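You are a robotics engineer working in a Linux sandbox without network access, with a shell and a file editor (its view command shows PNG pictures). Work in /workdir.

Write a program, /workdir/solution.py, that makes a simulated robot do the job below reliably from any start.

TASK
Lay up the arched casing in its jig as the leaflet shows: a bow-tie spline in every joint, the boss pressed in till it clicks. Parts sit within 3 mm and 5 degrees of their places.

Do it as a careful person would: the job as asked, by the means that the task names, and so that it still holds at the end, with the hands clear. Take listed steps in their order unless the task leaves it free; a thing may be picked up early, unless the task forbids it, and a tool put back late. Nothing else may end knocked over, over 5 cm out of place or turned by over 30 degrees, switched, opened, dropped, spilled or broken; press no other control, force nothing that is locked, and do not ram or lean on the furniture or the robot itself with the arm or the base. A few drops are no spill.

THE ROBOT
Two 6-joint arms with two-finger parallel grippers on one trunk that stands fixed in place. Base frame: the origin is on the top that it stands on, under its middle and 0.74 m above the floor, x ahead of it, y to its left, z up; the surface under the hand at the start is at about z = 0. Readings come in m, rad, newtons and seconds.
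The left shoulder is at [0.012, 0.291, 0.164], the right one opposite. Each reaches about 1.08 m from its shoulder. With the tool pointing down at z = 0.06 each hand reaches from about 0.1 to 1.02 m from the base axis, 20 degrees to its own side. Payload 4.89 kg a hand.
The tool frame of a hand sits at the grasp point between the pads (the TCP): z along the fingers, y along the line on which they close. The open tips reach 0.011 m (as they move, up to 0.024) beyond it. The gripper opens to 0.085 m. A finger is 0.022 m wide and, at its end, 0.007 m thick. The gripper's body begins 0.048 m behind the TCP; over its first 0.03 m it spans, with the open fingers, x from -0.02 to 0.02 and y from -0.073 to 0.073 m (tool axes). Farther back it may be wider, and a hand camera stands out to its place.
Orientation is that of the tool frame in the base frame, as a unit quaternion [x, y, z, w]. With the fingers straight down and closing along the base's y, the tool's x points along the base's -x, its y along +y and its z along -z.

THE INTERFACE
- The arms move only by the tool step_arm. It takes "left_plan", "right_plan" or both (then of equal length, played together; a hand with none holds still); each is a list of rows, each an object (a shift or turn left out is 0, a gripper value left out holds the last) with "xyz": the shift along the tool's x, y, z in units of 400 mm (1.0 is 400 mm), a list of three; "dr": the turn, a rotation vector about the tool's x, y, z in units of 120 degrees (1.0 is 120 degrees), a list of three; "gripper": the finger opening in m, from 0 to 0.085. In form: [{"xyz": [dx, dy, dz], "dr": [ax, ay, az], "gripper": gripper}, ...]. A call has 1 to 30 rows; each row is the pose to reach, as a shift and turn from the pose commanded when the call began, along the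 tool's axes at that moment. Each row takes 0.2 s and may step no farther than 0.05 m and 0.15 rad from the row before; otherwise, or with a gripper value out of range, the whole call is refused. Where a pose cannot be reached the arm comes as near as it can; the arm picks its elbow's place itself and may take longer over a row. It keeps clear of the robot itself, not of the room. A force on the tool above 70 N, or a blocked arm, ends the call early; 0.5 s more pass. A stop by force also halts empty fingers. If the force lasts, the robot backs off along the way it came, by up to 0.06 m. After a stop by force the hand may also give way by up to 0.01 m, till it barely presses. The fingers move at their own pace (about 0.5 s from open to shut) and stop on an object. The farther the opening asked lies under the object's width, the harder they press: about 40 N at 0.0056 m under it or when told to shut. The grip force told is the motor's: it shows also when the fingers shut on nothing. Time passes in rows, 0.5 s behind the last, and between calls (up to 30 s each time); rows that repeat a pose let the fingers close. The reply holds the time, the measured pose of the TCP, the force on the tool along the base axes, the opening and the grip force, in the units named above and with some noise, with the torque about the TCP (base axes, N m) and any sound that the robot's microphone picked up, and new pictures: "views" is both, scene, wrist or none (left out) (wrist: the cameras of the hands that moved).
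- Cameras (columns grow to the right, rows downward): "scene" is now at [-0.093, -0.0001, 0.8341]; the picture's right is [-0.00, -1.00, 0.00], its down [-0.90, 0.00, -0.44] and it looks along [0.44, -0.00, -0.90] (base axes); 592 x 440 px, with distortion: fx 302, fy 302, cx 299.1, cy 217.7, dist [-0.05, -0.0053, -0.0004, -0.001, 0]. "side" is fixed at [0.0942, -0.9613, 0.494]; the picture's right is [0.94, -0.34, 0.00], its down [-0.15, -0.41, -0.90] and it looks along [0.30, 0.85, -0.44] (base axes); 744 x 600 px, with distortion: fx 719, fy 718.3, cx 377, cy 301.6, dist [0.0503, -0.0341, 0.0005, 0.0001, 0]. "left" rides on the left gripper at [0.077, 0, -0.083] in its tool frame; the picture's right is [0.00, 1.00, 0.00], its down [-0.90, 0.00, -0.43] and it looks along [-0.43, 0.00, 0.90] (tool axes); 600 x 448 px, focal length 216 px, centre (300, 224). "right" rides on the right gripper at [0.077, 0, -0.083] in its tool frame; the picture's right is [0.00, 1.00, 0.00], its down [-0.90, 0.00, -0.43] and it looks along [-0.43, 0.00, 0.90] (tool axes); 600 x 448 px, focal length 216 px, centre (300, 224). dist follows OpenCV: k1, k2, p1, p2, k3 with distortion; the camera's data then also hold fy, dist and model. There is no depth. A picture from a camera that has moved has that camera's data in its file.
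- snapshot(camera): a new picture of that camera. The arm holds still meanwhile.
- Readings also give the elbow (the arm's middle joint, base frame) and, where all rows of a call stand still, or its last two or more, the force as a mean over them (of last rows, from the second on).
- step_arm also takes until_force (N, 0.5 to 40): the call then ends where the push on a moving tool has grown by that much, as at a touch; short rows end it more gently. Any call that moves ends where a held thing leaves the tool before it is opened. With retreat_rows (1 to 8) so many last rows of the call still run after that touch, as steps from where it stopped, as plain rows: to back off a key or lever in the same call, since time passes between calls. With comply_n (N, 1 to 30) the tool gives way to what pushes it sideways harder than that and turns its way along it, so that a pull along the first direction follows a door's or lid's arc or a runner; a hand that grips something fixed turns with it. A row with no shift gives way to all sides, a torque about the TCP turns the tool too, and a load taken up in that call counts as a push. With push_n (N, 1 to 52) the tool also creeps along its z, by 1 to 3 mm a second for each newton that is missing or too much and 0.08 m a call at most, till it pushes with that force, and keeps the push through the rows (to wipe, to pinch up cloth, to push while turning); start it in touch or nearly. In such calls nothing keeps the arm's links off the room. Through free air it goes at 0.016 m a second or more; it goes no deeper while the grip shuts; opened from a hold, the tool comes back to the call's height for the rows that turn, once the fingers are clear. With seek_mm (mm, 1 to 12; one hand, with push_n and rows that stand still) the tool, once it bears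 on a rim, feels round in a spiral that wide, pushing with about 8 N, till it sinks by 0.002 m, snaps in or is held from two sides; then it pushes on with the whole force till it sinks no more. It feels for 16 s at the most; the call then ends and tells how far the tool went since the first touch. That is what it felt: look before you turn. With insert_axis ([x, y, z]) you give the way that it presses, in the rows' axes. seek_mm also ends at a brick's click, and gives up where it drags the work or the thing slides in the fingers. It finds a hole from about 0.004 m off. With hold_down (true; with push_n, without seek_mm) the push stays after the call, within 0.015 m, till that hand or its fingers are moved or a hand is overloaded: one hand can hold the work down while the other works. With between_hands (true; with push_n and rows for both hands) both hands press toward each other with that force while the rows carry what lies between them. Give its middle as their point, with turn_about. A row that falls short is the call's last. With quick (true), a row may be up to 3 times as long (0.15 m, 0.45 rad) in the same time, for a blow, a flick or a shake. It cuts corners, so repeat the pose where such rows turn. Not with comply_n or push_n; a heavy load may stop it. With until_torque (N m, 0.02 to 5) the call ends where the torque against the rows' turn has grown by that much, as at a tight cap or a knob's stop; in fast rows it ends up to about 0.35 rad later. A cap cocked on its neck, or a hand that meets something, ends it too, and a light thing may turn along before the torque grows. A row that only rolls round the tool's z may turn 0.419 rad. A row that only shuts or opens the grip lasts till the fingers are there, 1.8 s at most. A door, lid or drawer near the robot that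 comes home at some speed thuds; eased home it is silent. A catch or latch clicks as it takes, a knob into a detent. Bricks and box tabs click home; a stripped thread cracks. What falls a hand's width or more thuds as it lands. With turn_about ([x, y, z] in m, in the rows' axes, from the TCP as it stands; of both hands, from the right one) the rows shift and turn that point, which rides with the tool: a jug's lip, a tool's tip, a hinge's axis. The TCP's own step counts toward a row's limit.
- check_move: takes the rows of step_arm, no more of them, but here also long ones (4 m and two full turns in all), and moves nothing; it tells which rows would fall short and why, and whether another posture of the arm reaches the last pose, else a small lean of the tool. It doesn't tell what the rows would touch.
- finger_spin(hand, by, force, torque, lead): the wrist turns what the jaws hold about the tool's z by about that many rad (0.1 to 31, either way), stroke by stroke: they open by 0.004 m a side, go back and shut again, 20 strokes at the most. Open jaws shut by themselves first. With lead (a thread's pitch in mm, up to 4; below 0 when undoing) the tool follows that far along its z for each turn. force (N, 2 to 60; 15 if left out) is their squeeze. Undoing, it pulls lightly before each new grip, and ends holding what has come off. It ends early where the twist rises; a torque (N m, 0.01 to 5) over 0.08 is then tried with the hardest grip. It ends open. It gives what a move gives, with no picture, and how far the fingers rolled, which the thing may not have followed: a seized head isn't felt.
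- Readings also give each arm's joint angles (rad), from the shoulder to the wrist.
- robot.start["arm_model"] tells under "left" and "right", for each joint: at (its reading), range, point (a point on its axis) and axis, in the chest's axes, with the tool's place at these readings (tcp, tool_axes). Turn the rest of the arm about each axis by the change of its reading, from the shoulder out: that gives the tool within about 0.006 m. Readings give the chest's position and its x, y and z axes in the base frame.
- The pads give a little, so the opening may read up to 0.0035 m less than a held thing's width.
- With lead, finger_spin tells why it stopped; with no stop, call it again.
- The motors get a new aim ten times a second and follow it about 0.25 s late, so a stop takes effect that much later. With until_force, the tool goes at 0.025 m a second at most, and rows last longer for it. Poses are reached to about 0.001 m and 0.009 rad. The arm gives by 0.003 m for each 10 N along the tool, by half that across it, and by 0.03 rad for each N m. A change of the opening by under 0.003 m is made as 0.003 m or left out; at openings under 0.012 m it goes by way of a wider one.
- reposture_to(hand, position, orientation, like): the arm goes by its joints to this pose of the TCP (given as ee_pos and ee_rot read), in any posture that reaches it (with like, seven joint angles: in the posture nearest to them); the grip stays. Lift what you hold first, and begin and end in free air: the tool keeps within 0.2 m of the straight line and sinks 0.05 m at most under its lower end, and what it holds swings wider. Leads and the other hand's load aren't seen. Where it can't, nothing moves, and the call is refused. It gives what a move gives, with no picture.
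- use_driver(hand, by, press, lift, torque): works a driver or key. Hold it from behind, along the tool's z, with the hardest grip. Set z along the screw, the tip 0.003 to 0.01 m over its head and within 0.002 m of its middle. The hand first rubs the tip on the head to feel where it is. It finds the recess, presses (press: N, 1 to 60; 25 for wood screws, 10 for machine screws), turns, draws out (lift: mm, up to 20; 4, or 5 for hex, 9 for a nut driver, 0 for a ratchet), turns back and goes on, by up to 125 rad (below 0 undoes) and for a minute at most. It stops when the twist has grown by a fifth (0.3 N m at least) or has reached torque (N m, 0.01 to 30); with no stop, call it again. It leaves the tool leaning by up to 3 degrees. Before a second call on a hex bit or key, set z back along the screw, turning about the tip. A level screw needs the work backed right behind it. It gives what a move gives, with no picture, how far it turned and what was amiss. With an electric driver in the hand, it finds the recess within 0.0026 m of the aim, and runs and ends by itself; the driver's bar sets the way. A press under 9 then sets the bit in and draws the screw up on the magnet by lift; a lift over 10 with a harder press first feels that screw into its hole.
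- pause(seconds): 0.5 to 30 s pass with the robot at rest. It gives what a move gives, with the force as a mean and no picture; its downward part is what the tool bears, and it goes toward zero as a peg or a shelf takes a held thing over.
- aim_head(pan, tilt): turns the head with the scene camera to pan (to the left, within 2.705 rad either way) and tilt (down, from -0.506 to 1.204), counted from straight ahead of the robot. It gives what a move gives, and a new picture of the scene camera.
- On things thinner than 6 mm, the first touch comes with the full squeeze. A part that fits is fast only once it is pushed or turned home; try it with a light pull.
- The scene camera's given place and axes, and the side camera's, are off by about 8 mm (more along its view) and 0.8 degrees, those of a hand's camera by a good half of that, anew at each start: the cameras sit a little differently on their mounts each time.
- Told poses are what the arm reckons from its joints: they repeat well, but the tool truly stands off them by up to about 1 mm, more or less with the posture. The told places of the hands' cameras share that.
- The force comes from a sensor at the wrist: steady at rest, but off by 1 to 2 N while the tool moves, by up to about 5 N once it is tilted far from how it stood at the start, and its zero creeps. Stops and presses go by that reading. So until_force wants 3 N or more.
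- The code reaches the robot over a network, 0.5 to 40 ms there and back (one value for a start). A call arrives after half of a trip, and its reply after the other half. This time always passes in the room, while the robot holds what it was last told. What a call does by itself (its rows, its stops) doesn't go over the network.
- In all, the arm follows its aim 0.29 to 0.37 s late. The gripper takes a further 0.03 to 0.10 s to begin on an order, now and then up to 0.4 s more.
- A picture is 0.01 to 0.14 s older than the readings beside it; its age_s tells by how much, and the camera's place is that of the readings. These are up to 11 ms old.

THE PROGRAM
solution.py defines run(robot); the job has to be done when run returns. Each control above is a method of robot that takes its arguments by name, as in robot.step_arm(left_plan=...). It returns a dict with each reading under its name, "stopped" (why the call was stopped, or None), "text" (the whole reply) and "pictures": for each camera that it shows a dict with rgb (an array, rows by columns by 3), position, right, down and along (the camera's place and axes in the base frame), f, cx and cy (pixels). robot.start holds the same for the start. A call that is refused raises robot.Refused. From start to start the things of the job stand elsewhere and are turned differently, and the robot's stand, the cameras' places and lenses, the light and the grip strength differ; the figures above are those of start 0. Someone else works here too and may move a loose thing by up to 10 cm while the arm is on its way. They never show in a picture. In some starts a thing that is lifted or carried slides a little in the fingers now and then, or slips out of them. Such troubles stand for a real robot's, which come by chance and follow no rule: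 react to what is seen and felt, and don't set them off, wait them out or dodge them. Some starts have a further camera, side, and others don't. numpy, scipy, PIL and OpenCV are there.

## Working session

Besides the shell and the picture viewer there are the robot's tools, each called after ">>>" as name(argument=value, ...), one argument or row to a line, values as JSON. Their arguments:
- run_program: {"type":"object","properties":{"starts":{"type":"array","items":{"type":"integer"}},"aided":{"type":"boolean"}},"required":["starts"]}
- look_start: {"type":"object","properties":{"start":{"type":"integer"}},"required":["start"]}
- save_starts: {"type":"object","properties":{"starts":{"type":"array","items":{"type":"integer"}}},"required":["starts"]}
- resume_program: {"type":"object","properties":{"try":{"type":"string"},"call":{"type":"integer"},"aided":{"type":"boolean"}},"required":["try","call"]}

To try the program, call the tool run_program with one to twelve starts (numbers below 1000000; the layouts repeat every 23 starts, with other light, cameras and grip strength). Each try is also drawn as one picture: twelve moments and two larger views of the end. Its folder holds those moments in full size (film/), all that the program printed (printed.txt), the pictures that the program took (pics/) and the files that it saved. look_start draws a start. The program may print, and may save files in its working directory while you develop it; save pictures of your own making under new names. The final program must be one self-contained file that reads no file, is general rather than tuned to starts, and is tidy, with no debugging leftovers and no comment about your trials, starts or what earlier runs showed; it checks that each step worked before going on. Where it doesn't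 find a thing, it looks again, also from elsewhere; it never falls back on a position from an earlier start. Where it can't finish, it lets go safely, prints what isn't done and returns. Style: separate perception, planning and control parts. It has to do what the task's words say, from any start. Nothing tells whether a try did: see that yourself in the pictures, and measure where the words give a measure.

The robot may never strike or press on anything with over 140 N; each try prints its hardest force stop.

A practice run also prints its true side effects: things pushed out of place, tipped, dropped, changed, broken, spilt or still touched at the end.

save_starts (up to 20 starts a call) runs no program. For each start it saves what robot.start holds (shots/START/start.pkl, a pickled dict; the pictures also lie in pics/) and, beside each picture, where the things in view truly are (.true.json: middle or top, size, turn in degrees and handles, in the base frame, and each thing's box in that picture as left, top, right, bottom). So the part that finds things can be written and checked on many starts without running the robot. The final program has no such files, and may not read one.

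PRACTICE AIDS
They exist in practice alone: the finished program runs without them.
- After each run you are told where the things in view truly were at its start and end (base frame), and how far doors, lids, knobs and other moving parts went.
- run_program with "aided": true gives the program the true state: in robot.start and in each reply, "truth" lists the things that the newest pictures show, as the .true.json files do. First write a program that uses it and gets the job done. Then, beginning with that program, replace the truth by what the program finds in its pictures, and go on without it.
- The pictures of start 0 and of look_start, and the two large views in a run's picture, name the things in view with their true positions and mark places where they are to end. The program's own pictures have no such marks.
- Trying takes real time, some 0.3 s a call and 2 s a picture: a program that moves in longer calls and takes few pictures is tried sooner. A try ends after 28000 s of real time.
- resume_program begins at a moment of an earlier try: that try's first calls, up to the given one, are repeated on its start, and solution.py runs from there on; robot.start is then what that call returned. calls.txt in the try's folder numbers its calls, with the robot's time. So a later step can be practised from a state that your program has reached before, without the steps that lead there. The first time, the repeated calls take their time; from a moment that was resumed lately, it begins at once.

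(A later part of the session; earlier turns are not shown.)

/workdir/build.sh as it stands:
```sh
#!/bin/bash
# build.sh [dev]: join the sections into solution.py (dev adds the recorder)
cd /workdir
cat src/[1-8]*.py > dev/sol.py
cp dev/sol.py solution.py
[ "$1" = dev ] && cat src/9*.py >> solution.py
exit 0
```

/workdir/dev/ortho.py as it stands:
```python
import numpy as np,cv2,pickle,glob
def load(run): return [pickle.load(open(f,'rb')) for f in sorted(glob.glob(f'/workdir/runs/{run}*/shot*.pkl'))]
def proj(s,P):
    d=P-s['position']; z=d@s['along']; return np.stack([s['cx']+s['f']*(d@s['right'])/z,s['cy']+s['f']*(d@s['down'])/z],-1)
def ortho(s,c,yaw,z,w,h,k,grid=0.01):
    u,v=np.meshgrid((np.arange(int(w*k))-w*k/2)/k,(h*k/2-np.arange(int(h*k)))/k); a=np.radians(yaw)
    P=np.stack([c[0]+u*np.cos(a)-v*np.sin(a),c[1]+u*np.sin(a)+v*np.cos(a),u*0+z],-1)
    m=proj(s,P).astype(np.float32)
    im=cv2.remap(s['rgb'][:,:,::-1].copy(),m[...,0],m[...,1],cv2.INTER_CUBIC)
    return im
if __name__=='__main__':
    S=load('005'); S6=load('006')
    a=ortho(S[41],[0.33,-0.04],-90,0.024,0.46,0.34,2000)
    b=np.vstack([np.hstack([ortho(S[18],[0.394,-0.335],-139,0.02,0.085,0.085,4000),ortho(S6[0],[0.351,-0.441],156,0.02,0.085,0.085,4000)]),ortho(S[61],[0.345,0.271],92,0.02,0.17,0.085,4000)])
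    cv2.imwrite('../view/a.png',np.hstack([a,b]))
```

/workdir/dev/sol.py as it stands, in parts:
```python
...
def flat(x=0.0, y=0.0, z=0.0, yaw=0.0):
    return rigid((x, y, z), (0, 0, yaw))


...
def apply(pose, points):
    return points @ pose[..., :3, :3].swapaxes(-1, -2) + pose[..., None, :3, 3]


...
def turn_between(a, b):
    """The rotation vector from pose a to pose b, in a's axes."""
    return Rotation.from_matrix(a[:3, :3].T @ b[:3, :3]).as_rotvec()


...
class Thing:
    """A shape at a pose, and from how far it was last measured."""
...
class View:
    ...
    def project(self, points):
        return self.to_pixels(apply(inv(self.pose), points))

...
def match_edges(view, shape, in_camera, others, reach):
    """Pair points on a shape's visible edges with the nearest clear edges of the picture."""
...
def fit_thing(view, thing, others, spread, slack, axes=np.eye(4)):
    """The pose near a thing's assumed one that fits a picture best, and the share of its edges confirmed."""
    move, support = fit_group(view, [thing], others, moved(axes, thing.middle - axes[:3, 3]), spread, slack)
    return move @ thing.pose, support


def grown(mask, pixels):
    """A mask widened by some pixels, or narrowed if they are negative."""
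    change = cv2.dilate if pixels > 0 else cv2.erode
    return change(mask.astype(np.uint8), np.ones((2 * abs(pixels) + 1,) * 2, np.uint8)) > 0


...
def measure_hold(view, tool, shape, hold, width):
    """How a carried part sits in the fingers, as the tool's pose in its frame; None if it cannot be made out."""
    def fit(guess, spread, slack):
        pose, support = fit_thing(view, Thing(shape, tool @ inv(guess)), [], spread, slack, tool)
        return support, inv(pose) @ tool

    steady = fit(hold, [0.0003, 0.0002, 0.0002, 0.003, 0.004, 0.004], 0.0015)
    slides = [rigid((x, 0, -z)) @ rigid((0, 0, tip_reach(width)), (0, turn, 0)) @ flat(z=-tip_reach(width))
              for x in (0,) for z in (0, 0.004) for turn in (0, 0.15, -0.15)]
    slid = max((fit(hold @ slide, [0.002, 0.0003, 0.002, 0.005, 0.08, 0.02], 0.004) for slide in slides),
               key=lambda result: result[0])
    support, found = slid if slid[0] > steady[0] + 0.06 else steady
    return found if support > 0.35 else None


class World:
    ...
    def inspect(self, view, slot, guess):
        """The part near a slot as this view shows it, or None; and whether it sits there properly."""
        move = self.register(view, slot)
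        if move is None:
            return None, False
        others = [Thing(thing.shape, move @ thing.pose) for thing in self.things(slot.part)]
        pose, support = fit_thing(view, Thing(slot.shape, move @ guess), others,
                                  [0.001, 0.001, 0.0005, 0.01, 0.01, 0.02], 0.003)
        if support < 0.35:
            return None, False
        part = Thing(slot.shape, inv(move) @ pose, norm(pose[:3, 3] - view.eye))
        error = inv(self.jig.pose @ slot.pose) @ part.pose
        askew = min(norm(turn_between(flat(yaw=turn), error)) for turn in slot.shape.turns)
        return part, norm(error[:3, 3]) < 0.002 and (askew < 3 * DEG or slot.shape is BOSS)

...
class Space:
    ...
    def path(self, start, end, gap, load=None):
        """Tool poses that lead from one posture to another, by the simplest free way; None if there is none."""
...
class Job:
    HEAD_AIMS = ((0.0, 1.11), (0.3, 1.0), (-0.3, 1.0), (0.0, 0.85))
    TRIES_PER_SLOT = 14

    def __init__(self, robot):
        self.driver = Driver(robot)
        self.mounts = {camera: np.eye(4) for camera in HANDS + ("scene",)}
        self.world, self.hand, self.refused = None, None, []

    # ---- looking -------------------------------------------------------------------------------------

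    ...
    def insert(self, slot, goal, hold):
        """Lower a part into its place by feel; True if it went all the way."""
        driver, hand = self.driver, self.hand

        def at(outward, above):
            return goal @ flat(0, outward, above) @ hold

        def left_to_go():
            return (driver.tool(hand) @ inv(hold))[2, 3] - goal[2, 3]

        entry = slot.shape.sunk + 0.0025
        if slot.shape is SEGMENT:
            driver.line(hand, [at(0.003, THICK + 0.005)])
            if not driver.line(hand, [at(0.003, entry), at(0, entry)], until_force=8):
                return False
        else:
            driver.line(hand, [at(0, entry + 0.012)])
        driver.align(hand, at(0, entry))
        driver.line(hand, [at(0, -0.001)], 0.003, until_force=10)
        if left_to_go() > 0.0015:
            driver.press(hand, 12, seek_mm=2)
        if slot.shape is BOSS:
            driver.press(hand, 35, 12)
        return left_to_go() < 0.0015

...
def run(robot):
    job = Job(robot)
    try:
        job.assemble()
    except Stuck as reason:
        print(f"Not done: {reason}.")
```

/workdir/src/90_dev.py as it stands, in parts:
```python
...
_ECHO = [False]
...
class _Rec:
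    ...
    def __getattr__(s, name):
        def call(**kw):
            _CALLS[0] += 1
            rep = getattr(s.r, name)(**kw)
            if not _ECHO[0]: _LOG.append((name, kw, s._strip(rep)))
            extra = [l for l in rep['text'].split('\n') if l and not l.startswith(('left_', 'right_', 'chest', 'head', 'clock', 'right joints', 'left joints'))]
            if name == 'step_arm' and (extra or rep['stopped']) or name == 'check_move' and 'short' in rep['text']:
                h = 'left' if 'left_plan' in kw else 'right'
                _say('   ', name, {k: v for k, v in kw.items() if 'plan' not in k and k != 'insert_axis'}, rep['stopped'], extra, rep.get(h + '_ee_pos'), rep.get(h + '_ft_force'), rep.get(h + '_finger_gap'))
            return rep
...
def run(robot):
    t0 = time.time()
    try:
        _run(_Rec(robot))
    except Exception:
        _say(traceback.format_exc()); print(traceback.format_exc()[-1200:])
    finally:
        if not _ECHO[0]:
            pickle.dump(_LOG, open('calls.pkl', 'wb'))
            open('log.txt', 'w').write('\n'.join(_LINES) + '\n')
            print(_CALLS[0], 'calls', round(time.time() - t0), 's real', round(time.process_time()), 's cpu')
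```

```bash
cd /workdir; cut -c1-260 runs/008_start0/log.txt
```

```text
#17 calibrate n5 [ 1.2 -3.8 -6.7]mm [ 0.1 -0.2 -0.2]deg jig (256.0,-30.2,0.0 yaw-90.1 tilt0.0) support 0.79
#31 calibrate n5 [5.1 1.7 2. ]mm [ 0.  -0.1 -0.1]deg jig (256.1,-30.2,0.0 yaw-89.7 tilt0.0) support 0.72
#31 calibrate n1 [ 3.9 -2.3 -2.6]mm [0.1 0.4 0.2]deg jig (256.1,-30.2,0.0 yaw-89.7 tilt0.0) support 0.88
#34   look right 13 known, lacking ['segment'] strays 0
#37   look right 14 known, lacking [] strays 1
#37 == keystone t=91.9
#37 take keystone (392.8,-334.0,-0.0 yaw-139.3 tilt0.0) right w0.079 cost 0.0 tool (392.8,-334.0,21.7 yaw40.7 tilt0.0) -> (421.7,-29.2,18.0 yaw-89.7 tilt0.0)
#40   look right 14 known, lacking [] strays 0
#45   took [ 0.2 -0.   0.3]mm [ 0.  -0.1  0. ]deg gap 0.0791
#47   hold [ 0.1 -0.3 -0.3]mm [ 0.  -0.5 -0.5]deg
#47   goal [-0.5  0.8  0.6]mm [-0.1 -0.   0.2]deg
#50     step_arm {'until_force': 10} stopped in row 4 (right hand): the force on the tool changed by as much as was asked; the commanded pose now lies on the row's line, as far along as the tool got ["stopped in row 4 (right hand): the force on the tool change
#51     step_arm {'push_n': 12, 'seek_mm': 2} stopped in row 4 (right hand): it sank and bears again, or is held from two sides; the commanded pose is now the measured one ['the right tool went since the first touch: [-0.0006, -0.0018, -0.0001]', 'stopped in r
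#51   insert True [ 1.7 -0.5 -0.4]mm [0.2 0.4 0.8]deg F [0.7, 1.8, 0.6]
#54   inspect keystone [ 1.  -0.2 -0.4]mm [-0.3  0.7  0.7]deg True
#54 == right impost t=120.3
#54 take impost (351.7,-442.4,0.0 yaw156.2 tilt0.0) right w0.06 cost 0.0 tool (351.7,-442.4,27.5 yaw-113.8 tilt0.0) -> (232.9,-184.3,18.0 yaw-89.7 tilt0.0)
#57   look right 13 known, lacking [] strays 0
#62   took [ 0.   0.  -0.6]mm [0.  0.1 0. ]deg gap 0.0598
#64   hold [ 0.2 -0.8 -1.3]mm [-0.   0.9 -0.4]deg
#64   goal [ 0.3 -0.2  0. ]mm [-0.   0.1  0.1]deg
#70   insert True [-0.2 -0.5 -0.2]mm [-0.2 -0.1 -0.2]deg F [-0.5, -0.2, 1.2]
#73   inspect right impost [-0.1 -0.1 -0.4]mm [-0.1 -0.   0.1]deg True
#73 == left impost t=145.6
#73 take impost (160.1,-324.6,0.0 yaw110.8 tilt0.0) left w0.06 cost 1.0 tool (163.1,-323.5,29.1 yaw20.8 tilt10.0) -> (231.2,123.7,18.0 yaw-89.7 tilt0.0)
#80   look left 12 known, lacking [] strays 0
#85   took [-0.4  0.  -0.2]mm [ 0. -0.  0.]deg gap 0.0598
#88   hold [0.2 0.2 0.1]mm [ 0.   0.2 -0.1]deg
#88   goal [0.4 0.4 0.4]mm [ 0.  -0.  -0.3]deg
#91     step_arm {'until_force': 10} stopped in row 4 (left hand): the force on the tool changed by as much as was asked; the commanded pose now lies on the row's line, as far along as the tool got ["stopped in row 4 (left hand): the force on the tool changed 
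#92     step_arm {'push_n': 12, 'seek_mm': 2} stopped in row 4 (left hand): it sank and bears again, or is held from two sides; the commanded pose is now the measured one ['the left tool went since the first touch: [0.0006, 0.001, 0.0001]', 'stopped in row 4 (
#92   insert True [-1.2  1.  -0.3]mm [ 0.1 -0.1 -0.2]deg F [-1.3, -1.7, 2.0]
#95   inspect left impost [-1.2  0.7 -0.3]mm [ 0.1 -0.2 -0.2]deg True
#95 == lower right segment t=193.4
#95 take segment (341.4,270.8,0.0 yaw92.8 tilt0.0) left w0.0525 cost 0.0 tool (341.4,270.8,29.1 yaw-87.2 tilt0.0) -> (310.2,-174.3,18.0 yaw-159.4 tilt0.0)
#97   look left 11 known, lacking [] strays 0
#102   took [ 0.3  0.  -0.2]mm [-0.  0.  0.]deg gap 0.0525
#105   hold [-0.  -0.1  0.2]mm [-0.1  0.2 -0. ]deg
#105   goal [-0.5  0.2  0.4]mm [0.1 0.1 0. ]deg
#109   insert True [ 0.3 -0.3 -0.1]mm [-0.1  0.1  0.1]deg F [-0.7, 2.1, 2.8]
#112   inspect lower right segment [-0.3  0.3 -0. ]mm [0.  0.  0.3]deg True
#112 == upper right segment t=220.3
#112 take segment (471.5,289.7,-0.0 yaw173.4 tilt0.0) left w0.0525 cost 0.0 tool (471.5,289.7,29.1 yaw173.4 tilt0.0) -> (390.9,-104.6,18.0 yaw-118.9 tilt0.0)
#115   look left 10 known, lacking [] strays 0
#120   took [ 0.1 -0.   0.8]mm [-0.   0.2  0. ]deg gap 0.0525
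#122   hold [-0.1  0.5  0.1]mm [0.1 0.1 0.2]deg
#122   goal [ 0.9  0.4 -0.2]mm [-0.1  0.  -0.5]deg
#129   insert True [ 0.  -0.4  0.7]mm [-0.1  0.   0.1]deg F [-1.6, 0.3, 3.9]
#132   inspect upper right segment [0.6 0.2 0.4]mm [-0.1  0.1 -0.3]deg True
#132 == lower left segment t=247.6
#132 take segment (471.6,469.0,0.0 yaw-11.4 tilt0.0) left w0.0525 cost 0.0 tool (471.6,469.0,29.1 yaw168.6 tilt0.0) -> (308.5,114.6,18.0 yaw-19.9 tilt0.0)
#135   look left 9 known, lacking [] strays 0
#140   took [-0.1 -0.   0.8]mm [-0.   0.2  0. ]deg gap 0.0528
#142   hold [-0.2  0.2  0.1]mm [ 0.   0.1 -0.2]deg
#142   goal [ 0.7 -1.  -0. ]mm [-0.  -0.1 -0.3]deg
#146   insert True [0.4 0.2 0.2]mm [-0.1 -0.1 -0.2]deg F [-1.5, 0.8, 4.0]
#149   inspect lower left segment [ 0.3 -0.   0.1]mm [-0.1 -0.1 -0.2]deg True
#149 == upper left segment t=270.5
#149 take segment (194.9,336.9,0.0 yaw-92.9 tilt0.0) right w0.0525 cost 2.1 tool (194.5,329.4,31.6 yaw87.1 tilt20.0) -> (390.0,45.8,18.0 yaw-60.4 tilt0.0)
#155   look right 8 known, lacking [] strays 0
#160   took [-0.3 -0.   1.2]mm [-0.  -0.1 -0. ]deg gap 0.0528
#162   hold [-0.2 -0.6  0. ]mm [-0.  0.  0.]deg
#162   goal [1.1 0.3 0.4]mm [ 0.  -0.1 -0.1]deg
#166   insert True [0.1 0.  0. ]mm [-0.1  0.  -0.1]deg F [0.2, 1.0, 2.7]
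#169   inspect upper left segment [0.8 0.1 0. ]mm [ 0.1  0.  -0.2]deg True
#169 == bottom right spline t=308.9
#169 take spline (476.7,-313.5,-0.0 yaw19.1 tilt0.0) right w0.036 cost 0.0 tool (476.7,-313.5,35.4 yaw-160.9 tilt0.0) -> (256.9,-184.2,30.0 yaw-89.7 tilt0.0)
#171   look right 7 known, lacking [] strays 0
#176   took [-0.4 -0.   0. ]mm [-0.   0.1  0. ]deg gap 0.036
#178   hold [ 1.8 -0.  -3.8]mm [-0.   1.9  0. ]deg
#178   goal [-0.6 -0.2 -0.3]mm [-0.  -0.1 -0. ]deg
#183     step_arm {'until_force': 10} stopped in row 4 (right hand): the force on the tool changed by as much as was asked; the commanded pose now lies on the row's line, as far along as the tool got ["stopped in row 4 (right hand): the force on the tool chang
#184     step_arm {'push_n': 12, 'seek_mm': 2} stopped in row 4 (right hand): it sank and bears again, or is held from two sides; the commanded pose is now the measured one ['the right tool went since the first touch: [-0.0006, -0.0023, -0.0097]', 'stopped in 
#184   insert True [ 2.6 -0.2 -3.7]mm [-0.3 -0.7 -0.1]deg F [0.4, 1.5, 1.2]
#187   inspect bottom right spline [ 1.7 -0.1 -3.9]mm [-0.4 -0.8  0.1]deg False
#187 take spline (450.1,-449.3,-0.0 yaw144.0 tilt0.0) right w0.036 cost 0.1 tool (450.1,-449.3,25.9 yaw-36.0 tilt0.0) -> (444.7,-441.6,0.0 yaw0.0 tilt0.0)
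#190   look right 7 known, lacking [] strays 0
#195   took [-0.7 -0.  -0.1]mm [-0.  0.  0.]deg gap 0.036
#198     step_arm {'until_force': 5} stopped in row 2 (right hand): the force on the tool changed by as much as was asked; the commanded pose now lies on the row's line, as far along as the tool got ["stopped in row 2 (right hand): the force on the tool change
#200 take spline (444.7,-441.6,0.0 yaw0.0 tilt0.0) right w0.036 cost 0.1 tool (444.7,-441.6,25.9 yaw180.0 tilt0.0) -> (444.7,-441.6,0.0 yaw0.0 tilt0.0)
#202   look right 7 known, lacking [] strays 0
#207   took [-0.5  0.  -0. ]mm [0. 0. 0.]deg gap 0.0364
#210     step_arm {'until_force': 5} stopped in row 2 (right hand): the force on the tool changed by as much as was asked; the commanded pose now lies on the row's line, as far along as the tool got ["stopped in row 2 (right hand): the force on the tool change
#212 take spline (444.7,-441.6,0.0 yaw0.0 tilt0.0) right w0.036 cost 0.1 tool (444.7,-441.6,25.9 yaw180.0 tilt0.0) -> (444.7,-441.6,0.0 yaw0.0 tilt0.0)
#214   look right 7 known, lacking [] strays 0
#219   took [-0.1  0.   0.1]mm [0. 0. 0.]deg gap 0.036
#222     step_arm {'until_force': 5} stopped in row 2 (right hand): the force on the tool changed by as much as was asked; the commanded pose now lies on the row's line, as far along as the tool got ["stopped in row 2 (right hand): the force on the tool change
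#224 take spline (444.7,-441.6,0.0 yaw0.0 tilt0.0) right w0.036 cost 0.1 tool (444.7,-441.6,25.9 yaw180.0 tilt0.0) -> (444.7,-441.6,0.0 yaw0.0 tilt0.0)
#226   look right 7 known, lacking [] strays 0
#231   took [ 0.2  0.  -0.1]mm [0.  0.1 0. ]deg gap 0.036
#234     step_arm {'until_force': 5} stopped in row 2 (right hand): the force on the tool changed by as much as was asked; the commanded pose now lies on the row's line, as far along as the tool got ["stopped in row 2 (right hand): the force on the tool change
#236 take spline (444.7,-441.6,0.0 yaw0.0 tilt0.0) right w0.036 cost 0.1 tool (444.7,-441.6,25.9 yaw180.0 tilt0.0) -> (444.7,-441.6,0.0 yaw0.0 tilt0.0)
#238   look right 7 known, lacking [] strays 0
#243   took [-0.2  0.  -0.3]mm [0.  0.1 0. ]deg gap 0.036
#246     step_arm {'until_force': 5} stopped in row 2 (right hand): the force on the tool changed by as much as was asked; the commanded pose now lies on the row's line, as far along as the tool got ["stopped in row 2 (right hand): the force on the tool change
#248 take spline (444.7,-441.6,0.0 yaw0.0 tilt0.0) right w0.036 cost 0.1 tool (444.7,-441.6,25.9 yaw180.0 tilt0.0) -> (444.7,-441.6,0.0 yaw0.0 tilt0.0)
#250   look right 7 known, lacking [] strays 0
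#255   took [ 0.  0. -0.]mm [0.  0.1 0. ]deg gap 0.036
#258     step_arm {'until_force': 5} stopped in row 2 (right hand): the force on the tool changed by as much as was asked; the commanded pose now lies on the row's line, as far along as the tool got ["stopped in row 2 (right hand): the force on the tool change
#260 take spline (444.7,-441.6,0.0 yaw0.0 tilt0.0) right w0.036 cost 0.1 tool (444.7,-441.6,25.9 yaw180.0 tilt0.0) -> (444.7,-441.6,0.0 yaw0.0 tilt0.0)
#262   look right 7 known, lacking [] strays 0
#267   took [-0.2  0.   0.4]mm [0.  0.1 0. ]deg gap 0.036
#270     step_arm {'until_force': 5} stopped in row 2 (right hand): the force on the tool changed by as much as was asked; the commanded pose now lies on the row's line, as far along as the tool got ["stopped in row 2 (right hand): the force on the tool change
#272 take spline (444.7,-441.6,0.0 yaw0.0 tilt0.0) right w0.036 cost 0.1 tool (444.7,-441.6,25.9 yaw180.0 tilt0.0) -> (444.7,-441.6,0.0 yaw0.0 tilt0.0)
#274   look right 7 known, lacking [] strays 0
#279   took [ 0.1  0.  -0.1]mm [0.  0.1 0. ]deg gap 0.036
#282     step_arm {'until_force': 5} stopped in row 2 (right hand): the force on the tool changed by as much as was asked; the commanded pose now lies on the row's line, as far along as the tool got ["stopped in row 2 (right hand): the force on the tool change
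#284 take spline (444.7,-441.6,0.0 yaw0.0 tilt0.0) right w0.036 cost 0.1 tool (444.7,-441.6,25.9 yaw180.0 tilt0.0) -> (444.7,-441.6,0.0 yaw0.0 tilt0.0)
#286   look right 7 known, lacking [] strays 0
#291   took [ 0.4  0.  -0.2]mm [0. 0. 0.]deg gap 0.036
#294     step_arm {'until_force': 5} stopped in row 2 (right hand): the force on the tool changed by as much as was asked; the commanded pose now lies on the row's line, as far along as the tool got ["stopped in row 2 (right hand): the force on the tool change
#296 take spline (444.7,-441.6,0.0 yaw0.0 tilt0.0) right w0.036 cost 0.1 tool (444.7,-441.6,25.9 yaw180.0 tilt0.0) -> (444.7,-441.6,0.0 yaw0.0 tilt0.0)
#298   look right 7 known, lacking [] strays 0
#303   took [ 0.4  0.  -0.3]mm [0.  0.1 0. ]deg gap 0.036
#306     step_arm {'until_force': 5} stopped in row 2 (right hand): the force on the tool changed by as much as was asked; the commanded pose now lies on the row's line, as far along as the tool got ["stopped in row 2 (right hand): the force on the tool change
#308 take spline (444.7,-441.6,0.0 yaw0.0 tilt0.0) right w0.036 cost 0.1 tool (444.7,-441.6,25.9 yaw180.0 tilt0.0) -> (444.7,-441.6,0.0 yaw0.0 tilt0.0)
#310   look right 7 known, lacking [] strays 0
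#315   took [-0.2  0.  -0. ]mm [ 0.  -0.2  0. ]deg gap 0.036
#318     step_arm {'until_force': 5} stopped in row 2 (right hand): the force on the tool changed by as much as was asked; the commanded pose now lies on the row's line, as far along as the tool got ["stopped in row 2 (right hand): the force on the tool change
#320 take spline (444.7,-441.6,0.0 yaw0.0 tilt0.0) right w0.036 cost 0.1 tool (444.7,-441.6,25.9 yaw180.0 tilt0.0) -> (444.7,-441.6,0.0 yaw0.0 tilt0.0)
#322   look right 7 known, lacking [] strays 0
#327   took [-0.  0.  0.]mm [ 0.  -0.2  0. ]deg gap 0.036
#330     step_arm {'until_force': 5} stopped in row 2 (right hand): the force on the tool changed by as much as was asked; the commanded pose now lies on the row's line, as far along as the tool got ["stopped in row 2 (right hand): the force on the tool change
#332 take spline (444.7,-441.6,0.0 yaw0.0 tilt0.0) right w0.036 cost 0.1 tool (444.7,-441.6,25.9 yaw180.0 tilt0.0) -> (444.7,-441.6,0.0 yaw0.0 tilt0.0)
#334   look right 7 known, lacking [] strays 0
#339   took [-0.4  0.   0.4]mm [0.  0.2 0. ]deg gap 0.036
#342     step_arm {'until_force': 5} stopped in row 2 (right hand): the force on the tool changed by as much as was asked; the commanded pose now lies on the row's line, as far along as the tool got ["stopped in row 2 (right hand): the force on the tool change
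```

View /workdir/runs/008_start0/film.png

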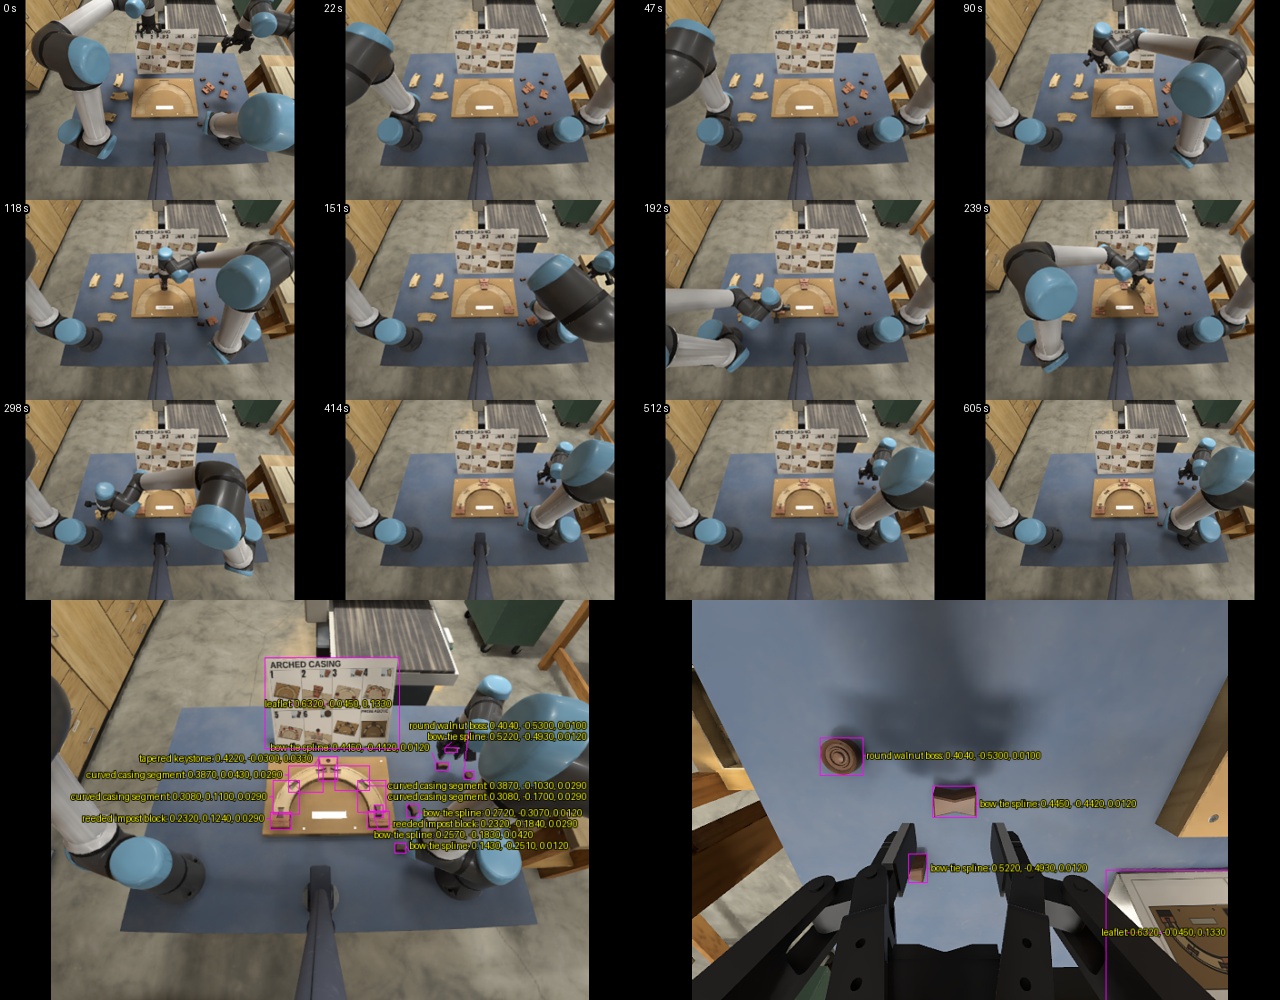

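```bash
cd /workdir; cat > dev/rec.py <<'EOF'
import pickle, cv2, numpy as np, glob
def load(run):
    d = glob.glob(f'/workdir/runs/{int(run):03d}_*')[0] if str(run).isdigit() else run
    log = pickle.load(open(d + '/calls.pkl', 'rb'))
    return log
def unpack(rep):
    out = dict(rep)
    out['pictures'] = {c: dict(p, rgb=cv2.imdecode(p['rgb'], cv2.IMREAD_UNCHANGED)) for c, p in rep['pictures'].items()}
    return out
EOF
cat > dev/calls.py <<'EOF'
import sys; sys.path.insert(0,'/workdir/dev')
from rec import *
log = load(sys.argv[1]); a, b = int(sys.argv[2]), int(sys.argv[3])
for k in range(a, min(b+1, len(log))):
    n, kw, r = log[k]
    h = 'left' if 'left_plan' in kw else 'right'
    extra = [l for l in r['text'].split('\n') if l and not l.startswith(('left_', 'right_', 'chest', 'head', 'clock', 'right joints', 'left joints'))]
    plan = kw.get(h + '_plan', [])
    print(k, n, {a: b for a, b in kw.items() if 'plan' not in a and a != 'insert_axis'}, len(plan), plan and np.round(np.array(plan[-1]['xyz']) * 400, 1), plan and plan[-1].get('gripper'), 't', r.get('clock'), r.get(h + '_ee_pos'), 'F', r.get(h + '_ft_force'), 'gap', r.get(h + '_finger_gap'), r.get(h + '_gripper_force'), [e[:int(sys.argv[4]) if len(sys.argv) > 4 else 90] for e in extra])
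EOF
python dev/calls.py 8 45 54 400; python dev/calls.py 8 88 94;  python dev/calls.py 8 171 187; cat dev/t_parts.py | head -40
```

```text
45 step_arm {} 5 [ -0.  -0. -60.] None t 105.8 [0.3944, -0.3349, 0.0813] F [-0.2, 0.2, -1.4] gap 0.0791 39.7 []
46 step_arm {} 10 [ 224.5 -209.4  -18. ] None t 108.5 [0.4216, -0.0288, 0.0989] F [1.0, 0.5, -1.1] gap 0.0791 39.8 []
47 snapshot {'camera': 'right'} 0 [] [] t None None F None gap None None ['taken']
48 step_arm {} 2 [ 0.7  0.6 38.6] None t 109.7 [0.4229, -0.029, 0.0606] F [-0.6, 0.6, -1.0] gap 0.0791 39.6 []
49 step_arm {} 1 [ 0.3 -0.1 12. ] None t 110.5 [0.4226, -0.0283, 0.0487] F [-0.3, 0.6, -0.8] gap 0.0791 39.4 []
50 step_arm {'until_force': 10} 4 [ 0.1 -0.1  9.5] None t 112.0 [0.4225, -0.0282, 0.0436] F [-1.2, -0.7, 0.7] gap 0.0791 39.5 ["stopped in row 4 (right hand): the force on the tool changed by as much as was asked; the commanded pose now lies on the row's line, as far along as the tool got"]
51 step_arm {'push_n': 12, 'seek_mm': 2} 4 [ 0. -0.  0.] None t 117.6 [0.4217, -0.0302, 0.0398] F [0.7, 1.8, 0.6] gap 0.0791 39.5 ['the right tool went since the first touch: [-0.0006, -0.0018, -0.0001]', 'stopped in row 4 (right hand): it sank and bears again, or is held from two sides; the commanded pose is now the measured one']
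52 step_arm {} 1 [0. 0. 0.] 0.085 t 118.7 [0.4217, -0.0302, 0.0397] F [0.9, 1.4, -0.1] gap 0.0851 0.2 []
53 step_arm {} 5 [ -0.1   0.  -60. ] None t 120.3 [0.4217, -0.0302, 0.0994] F [0.7, 1.5, -0.5] gap 0.0851 0.1 []
54 snapshot {'camera': 'right'} 0 [] [] t None None F None gap None None ['taken']
88 snapshot {'camera': 'left'} 0 [] [] t None None F None gap None None ['taken']
89 step_arm {} 2 [ 1.1 -0.2 39.2] None t 183.8 [0.2282, 0.1238, 0.0679] F [-0.9, -1.1, 0.3] gap 0.0598 40.0 []
90 step_arm {} 1 [ 1.9 -0.1 11.8] None t 184.6 [0.2282, 0.1234, 0.0559] F [-0.2, -1.6, 1.1] gap 0.0598 39.6 []
91 step_arm {'until_force': 10} 4 [1.5 0.  9.3] None t 186.2 [0.2286, 0.124, 0.0503] F [-0.9, -0.8, 0.5] gap 0.0598 39.5 ['stopped in row 4 (left hand): the force on the tool changed by as much as was asked; the c']
92 step_arm {'push_n': 12, 'seek_mm': 2} 4 [-0.  0. -0.] None t 190.8 [0.2295, 0.1248, 0.0473] F [-1.3, -1.7, 2.0] gap 0.0598 40.2 ['the left tool went since the first touch: [0.0006, 0.001, 0.0001]', 'stopped in row 4 (left hand): it sank and bears again, or is held from two sides; the comm']
93 step_arm {} 1 [0. 0. 0.] 0.073 t 191.8 [0.2295, 0.1248, 0.0473] F [-1.0, -1.2, 1.2] gap 0.0731 0.0 []
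94 step_arm {} 5 [ -5.2  -0.1 -59.8] None t 193.4 [0.2248, 0.1249, 0.1069] F [-1.1, -0.5, 0.9] gap 0.0731 0.1 []
171 snapshot {'camera': 'right'} 0 [] [] t None None F None gap None None ['taken']
172 check_move {} 2 [ 0.7  0.9 59.9] None t None None F None gap None None ['every row is in reach']
173 step_arm {} 2 [ 0.7  0.9 24.9] None t 314.9 [0.4757, -0.3127, 0.0705] F [0.4, 0.2, -0.6] gap 0.0486 0.0 []
174 step_arm {'until_force': 8} 2 [ 0.  -0.1 35. ] None t 316.9 [0.476, -0.3126, 0.0354] F [0.0, 0.9, -0.4] gap 0.0486 0.0 []
175 step_arm {} 1 [-0. -0.  0.] 0.0 t 318.5 [0.476, -0.3126, 0.0354] F [0.2, 0.9, -0.8] gap 0.036 39.6 []
176 step_arm {} 5 [  0.   0. -60.] None t 320.1 [0.4757, -0.3127, 0.0955] F [0.2, 1.1, -0.7] gap 0.036 39.7 []
177 step_arm {} 16 [163.2 194.2 -29.7] None t 324.0 [0.257, -0.1845, 0.1246] F [-0.3, 1.1, -0.7] gap 0.036 39.8 []
178 snapshot {'camera': 'right'} 0 [] [] t None None F None gap None None ['taken']
179 step_arm {} 2 [ 2.4 -0.2 31.8] None t 325.1 [0.2574, -0.1817, 0.0939] F [0.2, 1.1, -0.7] gap 0.036 40.2 []
180 step_arm {} 1 [-0.5 -0.2 12.1] None t 325.9 [0.2564, -0.1818, 0.0808] F [0.7, 0.6, -0.9] gap 0.036 39.3 []
181 step_arm {} 1 [-0.2  0.2 -0.4] None t 326.7 [0.2573, -0.182, 0.0819] F [-0.2, 0.7, -0.6] gap 0.036 39.8 []
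182 step_arm {} 1 [-0.1 -0.4  0.3] None t 327.5 [0.257, -0.1823, 0.0815] F [-0.5, 0.5, -0.5] gap 0.036 40.1 []
183 step_arm {'until_force': 10} 5 [-0.3  0.  13.5] None t 328.9 [0.2572, -0.1821, 0.0752] F [-0.2, 0.5, 0.2] gap 0.036 40.2 ['stopped in row 4 (right hand): the force on the tool changed by as much as was asked; the ']
184 step_arm {'push_n': 12, 'seek_mm': 2} 4 [-0.  0.  0.] None t 333.6 [0.2568, -0.1842, 0.0652] F [0.4, 1.5, 1.2] gap 0.036 40.2 ['the right tool went since the first touch: [-0.0006, -0.0023, -0.0097]', 'stopped in row 4 (right hand): it sank and bears again, or is held from two sides; the com']
185 step_arm {} 1 [0. 0. 0.] 0.048999999999999995 t 334.6 [0.2567, -0.1842, 0.0652] F [0.5, 1.2, 0.1] gap 0.0486 0.1 []
186 step_arm {} 5 [  0.7  -0.2 -60. ] None t 336.2 [0.2567, -0.1852, 0.1255] F [1.1, 1.1, -0.8] gap 0.0486 0.0 []
187 snapshot {'camera': 'right'} 0 [] [] t None None F None gap None None ['taken']
from t_scene import *
import sol
from ortho import load
J=pickle.load(open('jigs.pkl','rb')); M=pickle.load(open('jigfit.pkl','rb'))[0]
mount={h:rigid(M[h][:3],M[h][3:6]) for h in HANDS}
NAME={'tap':KEYSTONE,'ree':IMPOST,'cur':SEGMENT,'bow':SPLINE,'rou':BOSS}
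def draw(v,W):
    im=((v.tone/10)**2-10)[:,:,::-1].clip(0,255).astype(np.uint8); im[v.covered]=im[v.covered]//2+np.uint8([0,0,60])
    for t in W.loose:
        m=match_edges(v,t.shape,inv(v.pose)@t.pose,[],2)
        for p in v.project(apply(t.pose,m.points)): cv2.circle(im,np.round(p).astype(int).tolist(),0,(0,255,0))
        cv2.putText(im,t.shape.name[:3],(v.project(t.middle[None])[0]+[12,0]).astype(int).tolist(),0,.4,(0,255,255))
    for b in W.strays: cv2.polylines(im,[cv2.convexHull(v.project(b).astype(np.int32))],True,(255,0,255))
    return im
if __name__=='__main__':
    st=truth.start(0); v=view_of(st,'scene'); tb=find_table(v,v.table_warmth())
    S=load('005')[0:68:3]+load('006')[0:15:3]+load('007')[1:6]; ims=[]
    log=[]
    for i,s in enumerate(S):
        W=World(tb,Thing(JIG,flat(.256,-.030,0,-90*DEG)),Thing(LEAFLET,J[0][1])); t0=time.time(); log.clear()
        v=view_of(s['reading'],s['cam'],s,mount[s['cam']]); W.read_close_view(v,s['cam']); out=[]
        for p in W.loose:
            t=min([t for t in truth.things(0) if NAME.get(t['name'][:3]) is p.shape],key=lambda t:norm(t['centre'][:2]-p.middle[:2]))
            e=(np.degrees(np.arctan2(p.pose[1,0],p.pose[0,0]))-t['yaw']); per=360/len(p.shape.turns); e=(e+per/2)%per-per/2
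            out.append(f"{p.shape.name[:3]} {norm(t['centre'][:2]-p.middle[:2])*1000:.0f}/{e:.0f}"+('' if p.pose[2,2]>.9 else ' LYING'))
        print(i,round(time.time()-t0,1),len(W.strays),'|'.join(out),*([log] if i in (6,7,20) else []))
        if i in (0,3,6,11,14,20,23,28,29): ims.append(draw(v,W))
    cv2.imwrite('../view/a.png',np.vstack([np.hstack(ims[k:k+3]) for k in (0,3,6)]))
```

```bash
cd /workdir; cp dev/sol.py runs/008_start0/sol.py; cat > dev/replay.py <<'EOF'
"""Replay a recorded run through the code that made it (or the current one), collecting perception inputs."""
import sys, copy, types, glob, pickle
sys.path.insert(0, '/workdir/dev')
from rec import *
class End(BaseException): pass
class Fake:
    class Refused(Exception): pass
    def __init__(s, log, upto=None): s.log, s.k, s.start, s.upto = log, 0, unpack(log[0][2]), upto or len(log) - 1
    def __getattr__(s, name):
        def call(**kw):
            s.k += 1
            if s.k > s.upto or s.log[s.k][0] != name: print('replay ends at', s.k); raise End
            return unpack(s.log[s.k][2])
        return call
def module(run, current=False, dev=False):
    d = glob.glob(f'/workdir/runs/{int(run):03d}_*')[0]
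    src = open('/workdir/dev/sol.py' if current else d + '/sol.py').read()
    src = src.split('# ---------------------------------------------------------------- development')[0]
    if dev: src += open('/workdir/src/90_dev.py').read()
    m = types.ModuleType('sol'); sys.modules['sol'] = m
    exec(compile(src, '/workdir/dev/sol.py' if current else d + '/sol.py', 'exec'), m.__dict__)
    if dev: m._ECHO[0] = True
    return m
def play(m, run, upto=None):
    f = Fake(load(run), upto); m.FAKE = f
    try: m.run(f)
    except End: pass
if __name__ == '__main__':
    play(module(sys.argv[1], 'cur' in sys.argv, True), sys.argv[1], int(sys.argv[2]) if sys.argv[2:] and sys.argv[2].isdigit() else None)
EOF
cat > dev/ov.py <<'EOF'
import numpy as np, cv2
from numpy.linalg import inv
def image(v): return np.round((v.tone/10)**2-10)[:,:,::-1].clip(0,255).astype(np.uint8)
def overlay(m, v, things, centre=None, half=75, scale=4, colours=None, cover=True, others=None):
    im = image(v)
    if cover:
        edge = v.covered & ~m.grown(v.covered, -1); im[edge] = (0, 0, 200)
    if centre is None: x0, y0, w, h = 0, 0, im.shape[1], im.shape[0]
    else:
        c = v.project(np.array(centre)[None])[0]; x0, y0, w, h = int(c[0]) - half, int(c[1]) - half, 2*half, 2*half
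    M = np.array([[scale, 0, -scale*x0 + (scale-1)/2], [0, scale, -scale*y0 + (scale-1)/2]], float)
    big = cv2.warpAffine(im, M, (w*scale, h*scale), flags=cv2.INTER_CUBIC)
    for k, t in enumerate(things):
        mm = m.match_edges(v, t.shape, inv(v.pose) @ t.pose, [o for o in (things if others is None else others) if o is not t], 2)
        for p in v.project(m.apply(t.pose, mm.points)):
            cv2.circle(big, np.round(M @ np.r_[p, 1]).astype(int).tolist(), 1, colours[k] if colours else (0, 255, 0), -1)
    return big
def sheet(ims, cols, path='/workdir/view/a.png'):
    ims = list(ims) + [np.zeros_like(ims[0])] * (-len(ims) % cols)
    cv2.imwrite(path, np.vstack([np.hstack(ims[k:k+cols]) for k in range(0, len(ims), cols)]))
EOF
cat > dev/t_hold.py <<'EOF'
from replay import *; from ov import *
m = module(8); ims = []
f = m.measure_hold
def g(v, tool, shape, hold, w):
    r = f(v, tool, shape, hold, w)
    a, b = m.Thing(shape, tool @ inv(hold)), m.Thing(shape, tool @ inv(r))
    if shape.name != 'segment' or len(ims) < 4:
        ims.append(overlay(m, v, [a], a.middle, 40 if shape.name == 'spline' else 120, 12 if shape.name == 'spline' else 4, others=[])[::2, ::2])
    if shape.name == 'spline': ims.append(overlay(m, v, [b], a.middle, 40, 12, others=[])[::2, ::2])
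    return r
m.measure_hold = g
play(m, 8, 187); sheet(ims, 3)
EOF
cd dev; time python t_hold.py
```

```text
replay ends at 188
real	0m25.810s
user	0m25.632s
sys	0m0.339s
```

View /workdir/view/a.png

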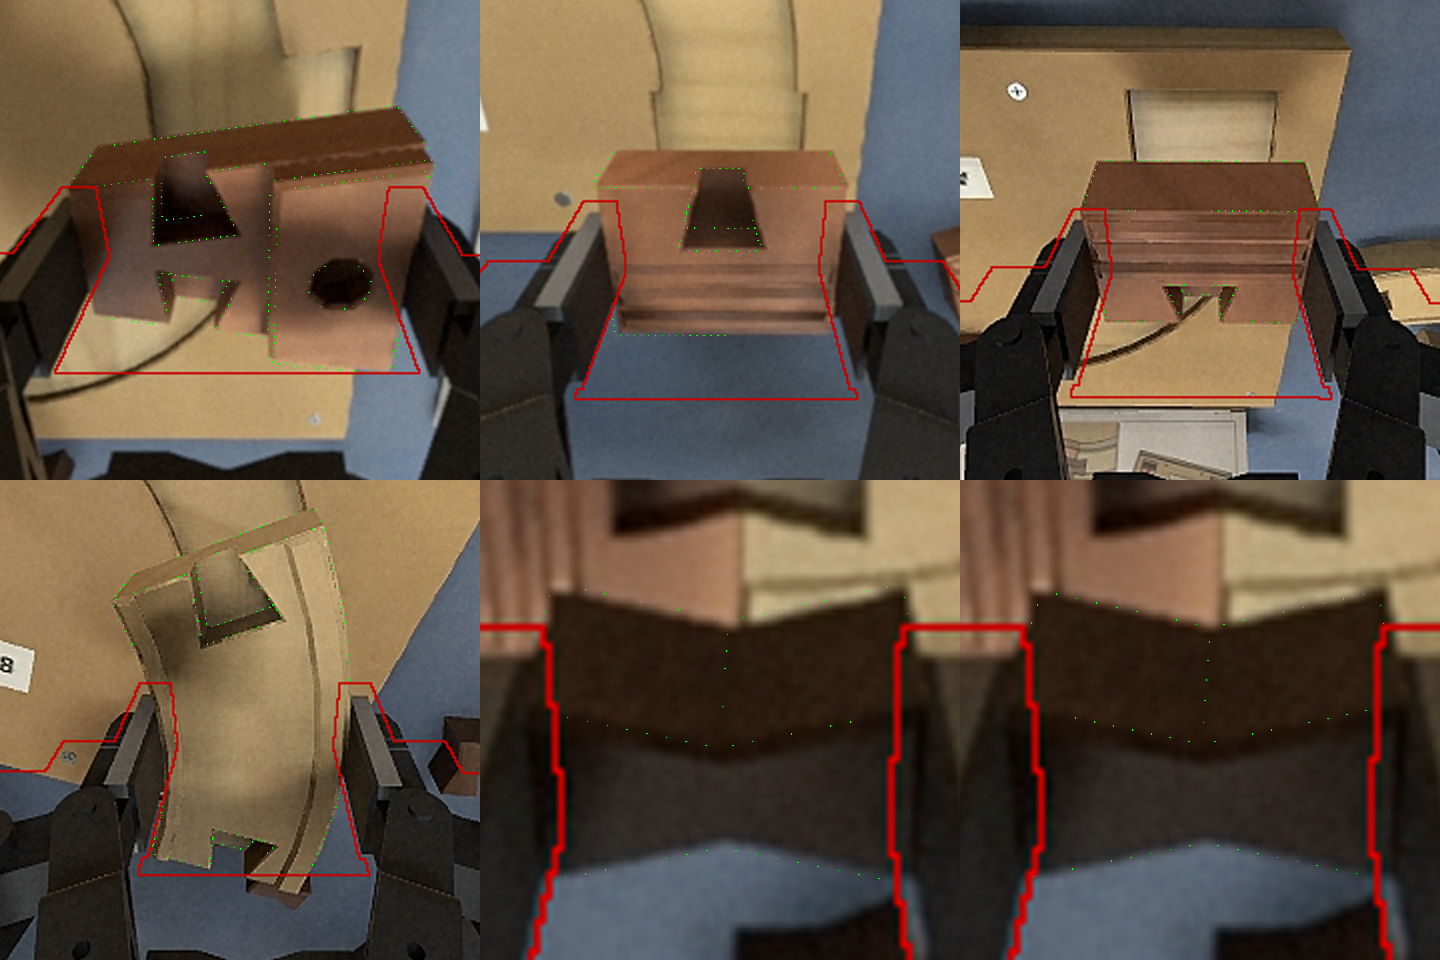

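```bash
cd /workdir; python - <<'EOF'
import re
p='src/30_vision.py'; s=open(p).read()
s=s.replace("""    support, found = slid if slid[0] > steady[0] + 0.06 else steady""","""    support, found = slid if slid[0] > steady[0] + 0.2 else steady""")
open(p,'w').write(s)
p='src/40_world.py'; s=open(p).read()
s=s.replace("""        pose, support = fit_thing(view, Thing(slot.shape, move @ guess), others,
                                  [0.001, 0.001, 0.0005, 0.01, 0.01, 0.02], 0.003)
""","""        place = min((self.jig.pose @ slot.pose @ flat(yaw=turn) for turn in slot.shape.turns),
                    key=lambda pose: norm(turn_between(pose, guess)))
        pose, support = fit_thing(view, Thing(slot.shape, move @ place), others,
                                  [0.001, 0.001, 0.0005, 0.01, 0.01, 0.02], 0.003)
""")
open(p,'w').write(s)
p='src/70_job.py'; s=open(p).read()
s=s.replace("TRIES_PER_SLOT = 14","TRIES_PER_SLOT = 5").replace("seek_mm=2","seek_mm=3")
open(p,'w').write(s)
p='src/90_dev.py'; s=open(p).read()
s=s.replace("""rep['stopped'], extra, rep.get""","""[e.replace('the force on the tool changed by as much as was asked', 'TOUCH').split('; the commanded')[0] for e in extra], rep.get""")
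s=s.replace("""            open('log.txt', 'w')""","""            try: open('sol.py', 'w').write(open(__file__).read())
            except Exception as e: print('no copy', e)
            open('log.txt', 'w')""")
open(p,'w').write(s)
EOF
./build.sh dev; cp dev/sol.py /tmp/sol_v2.py
```

```text
(no output)
```

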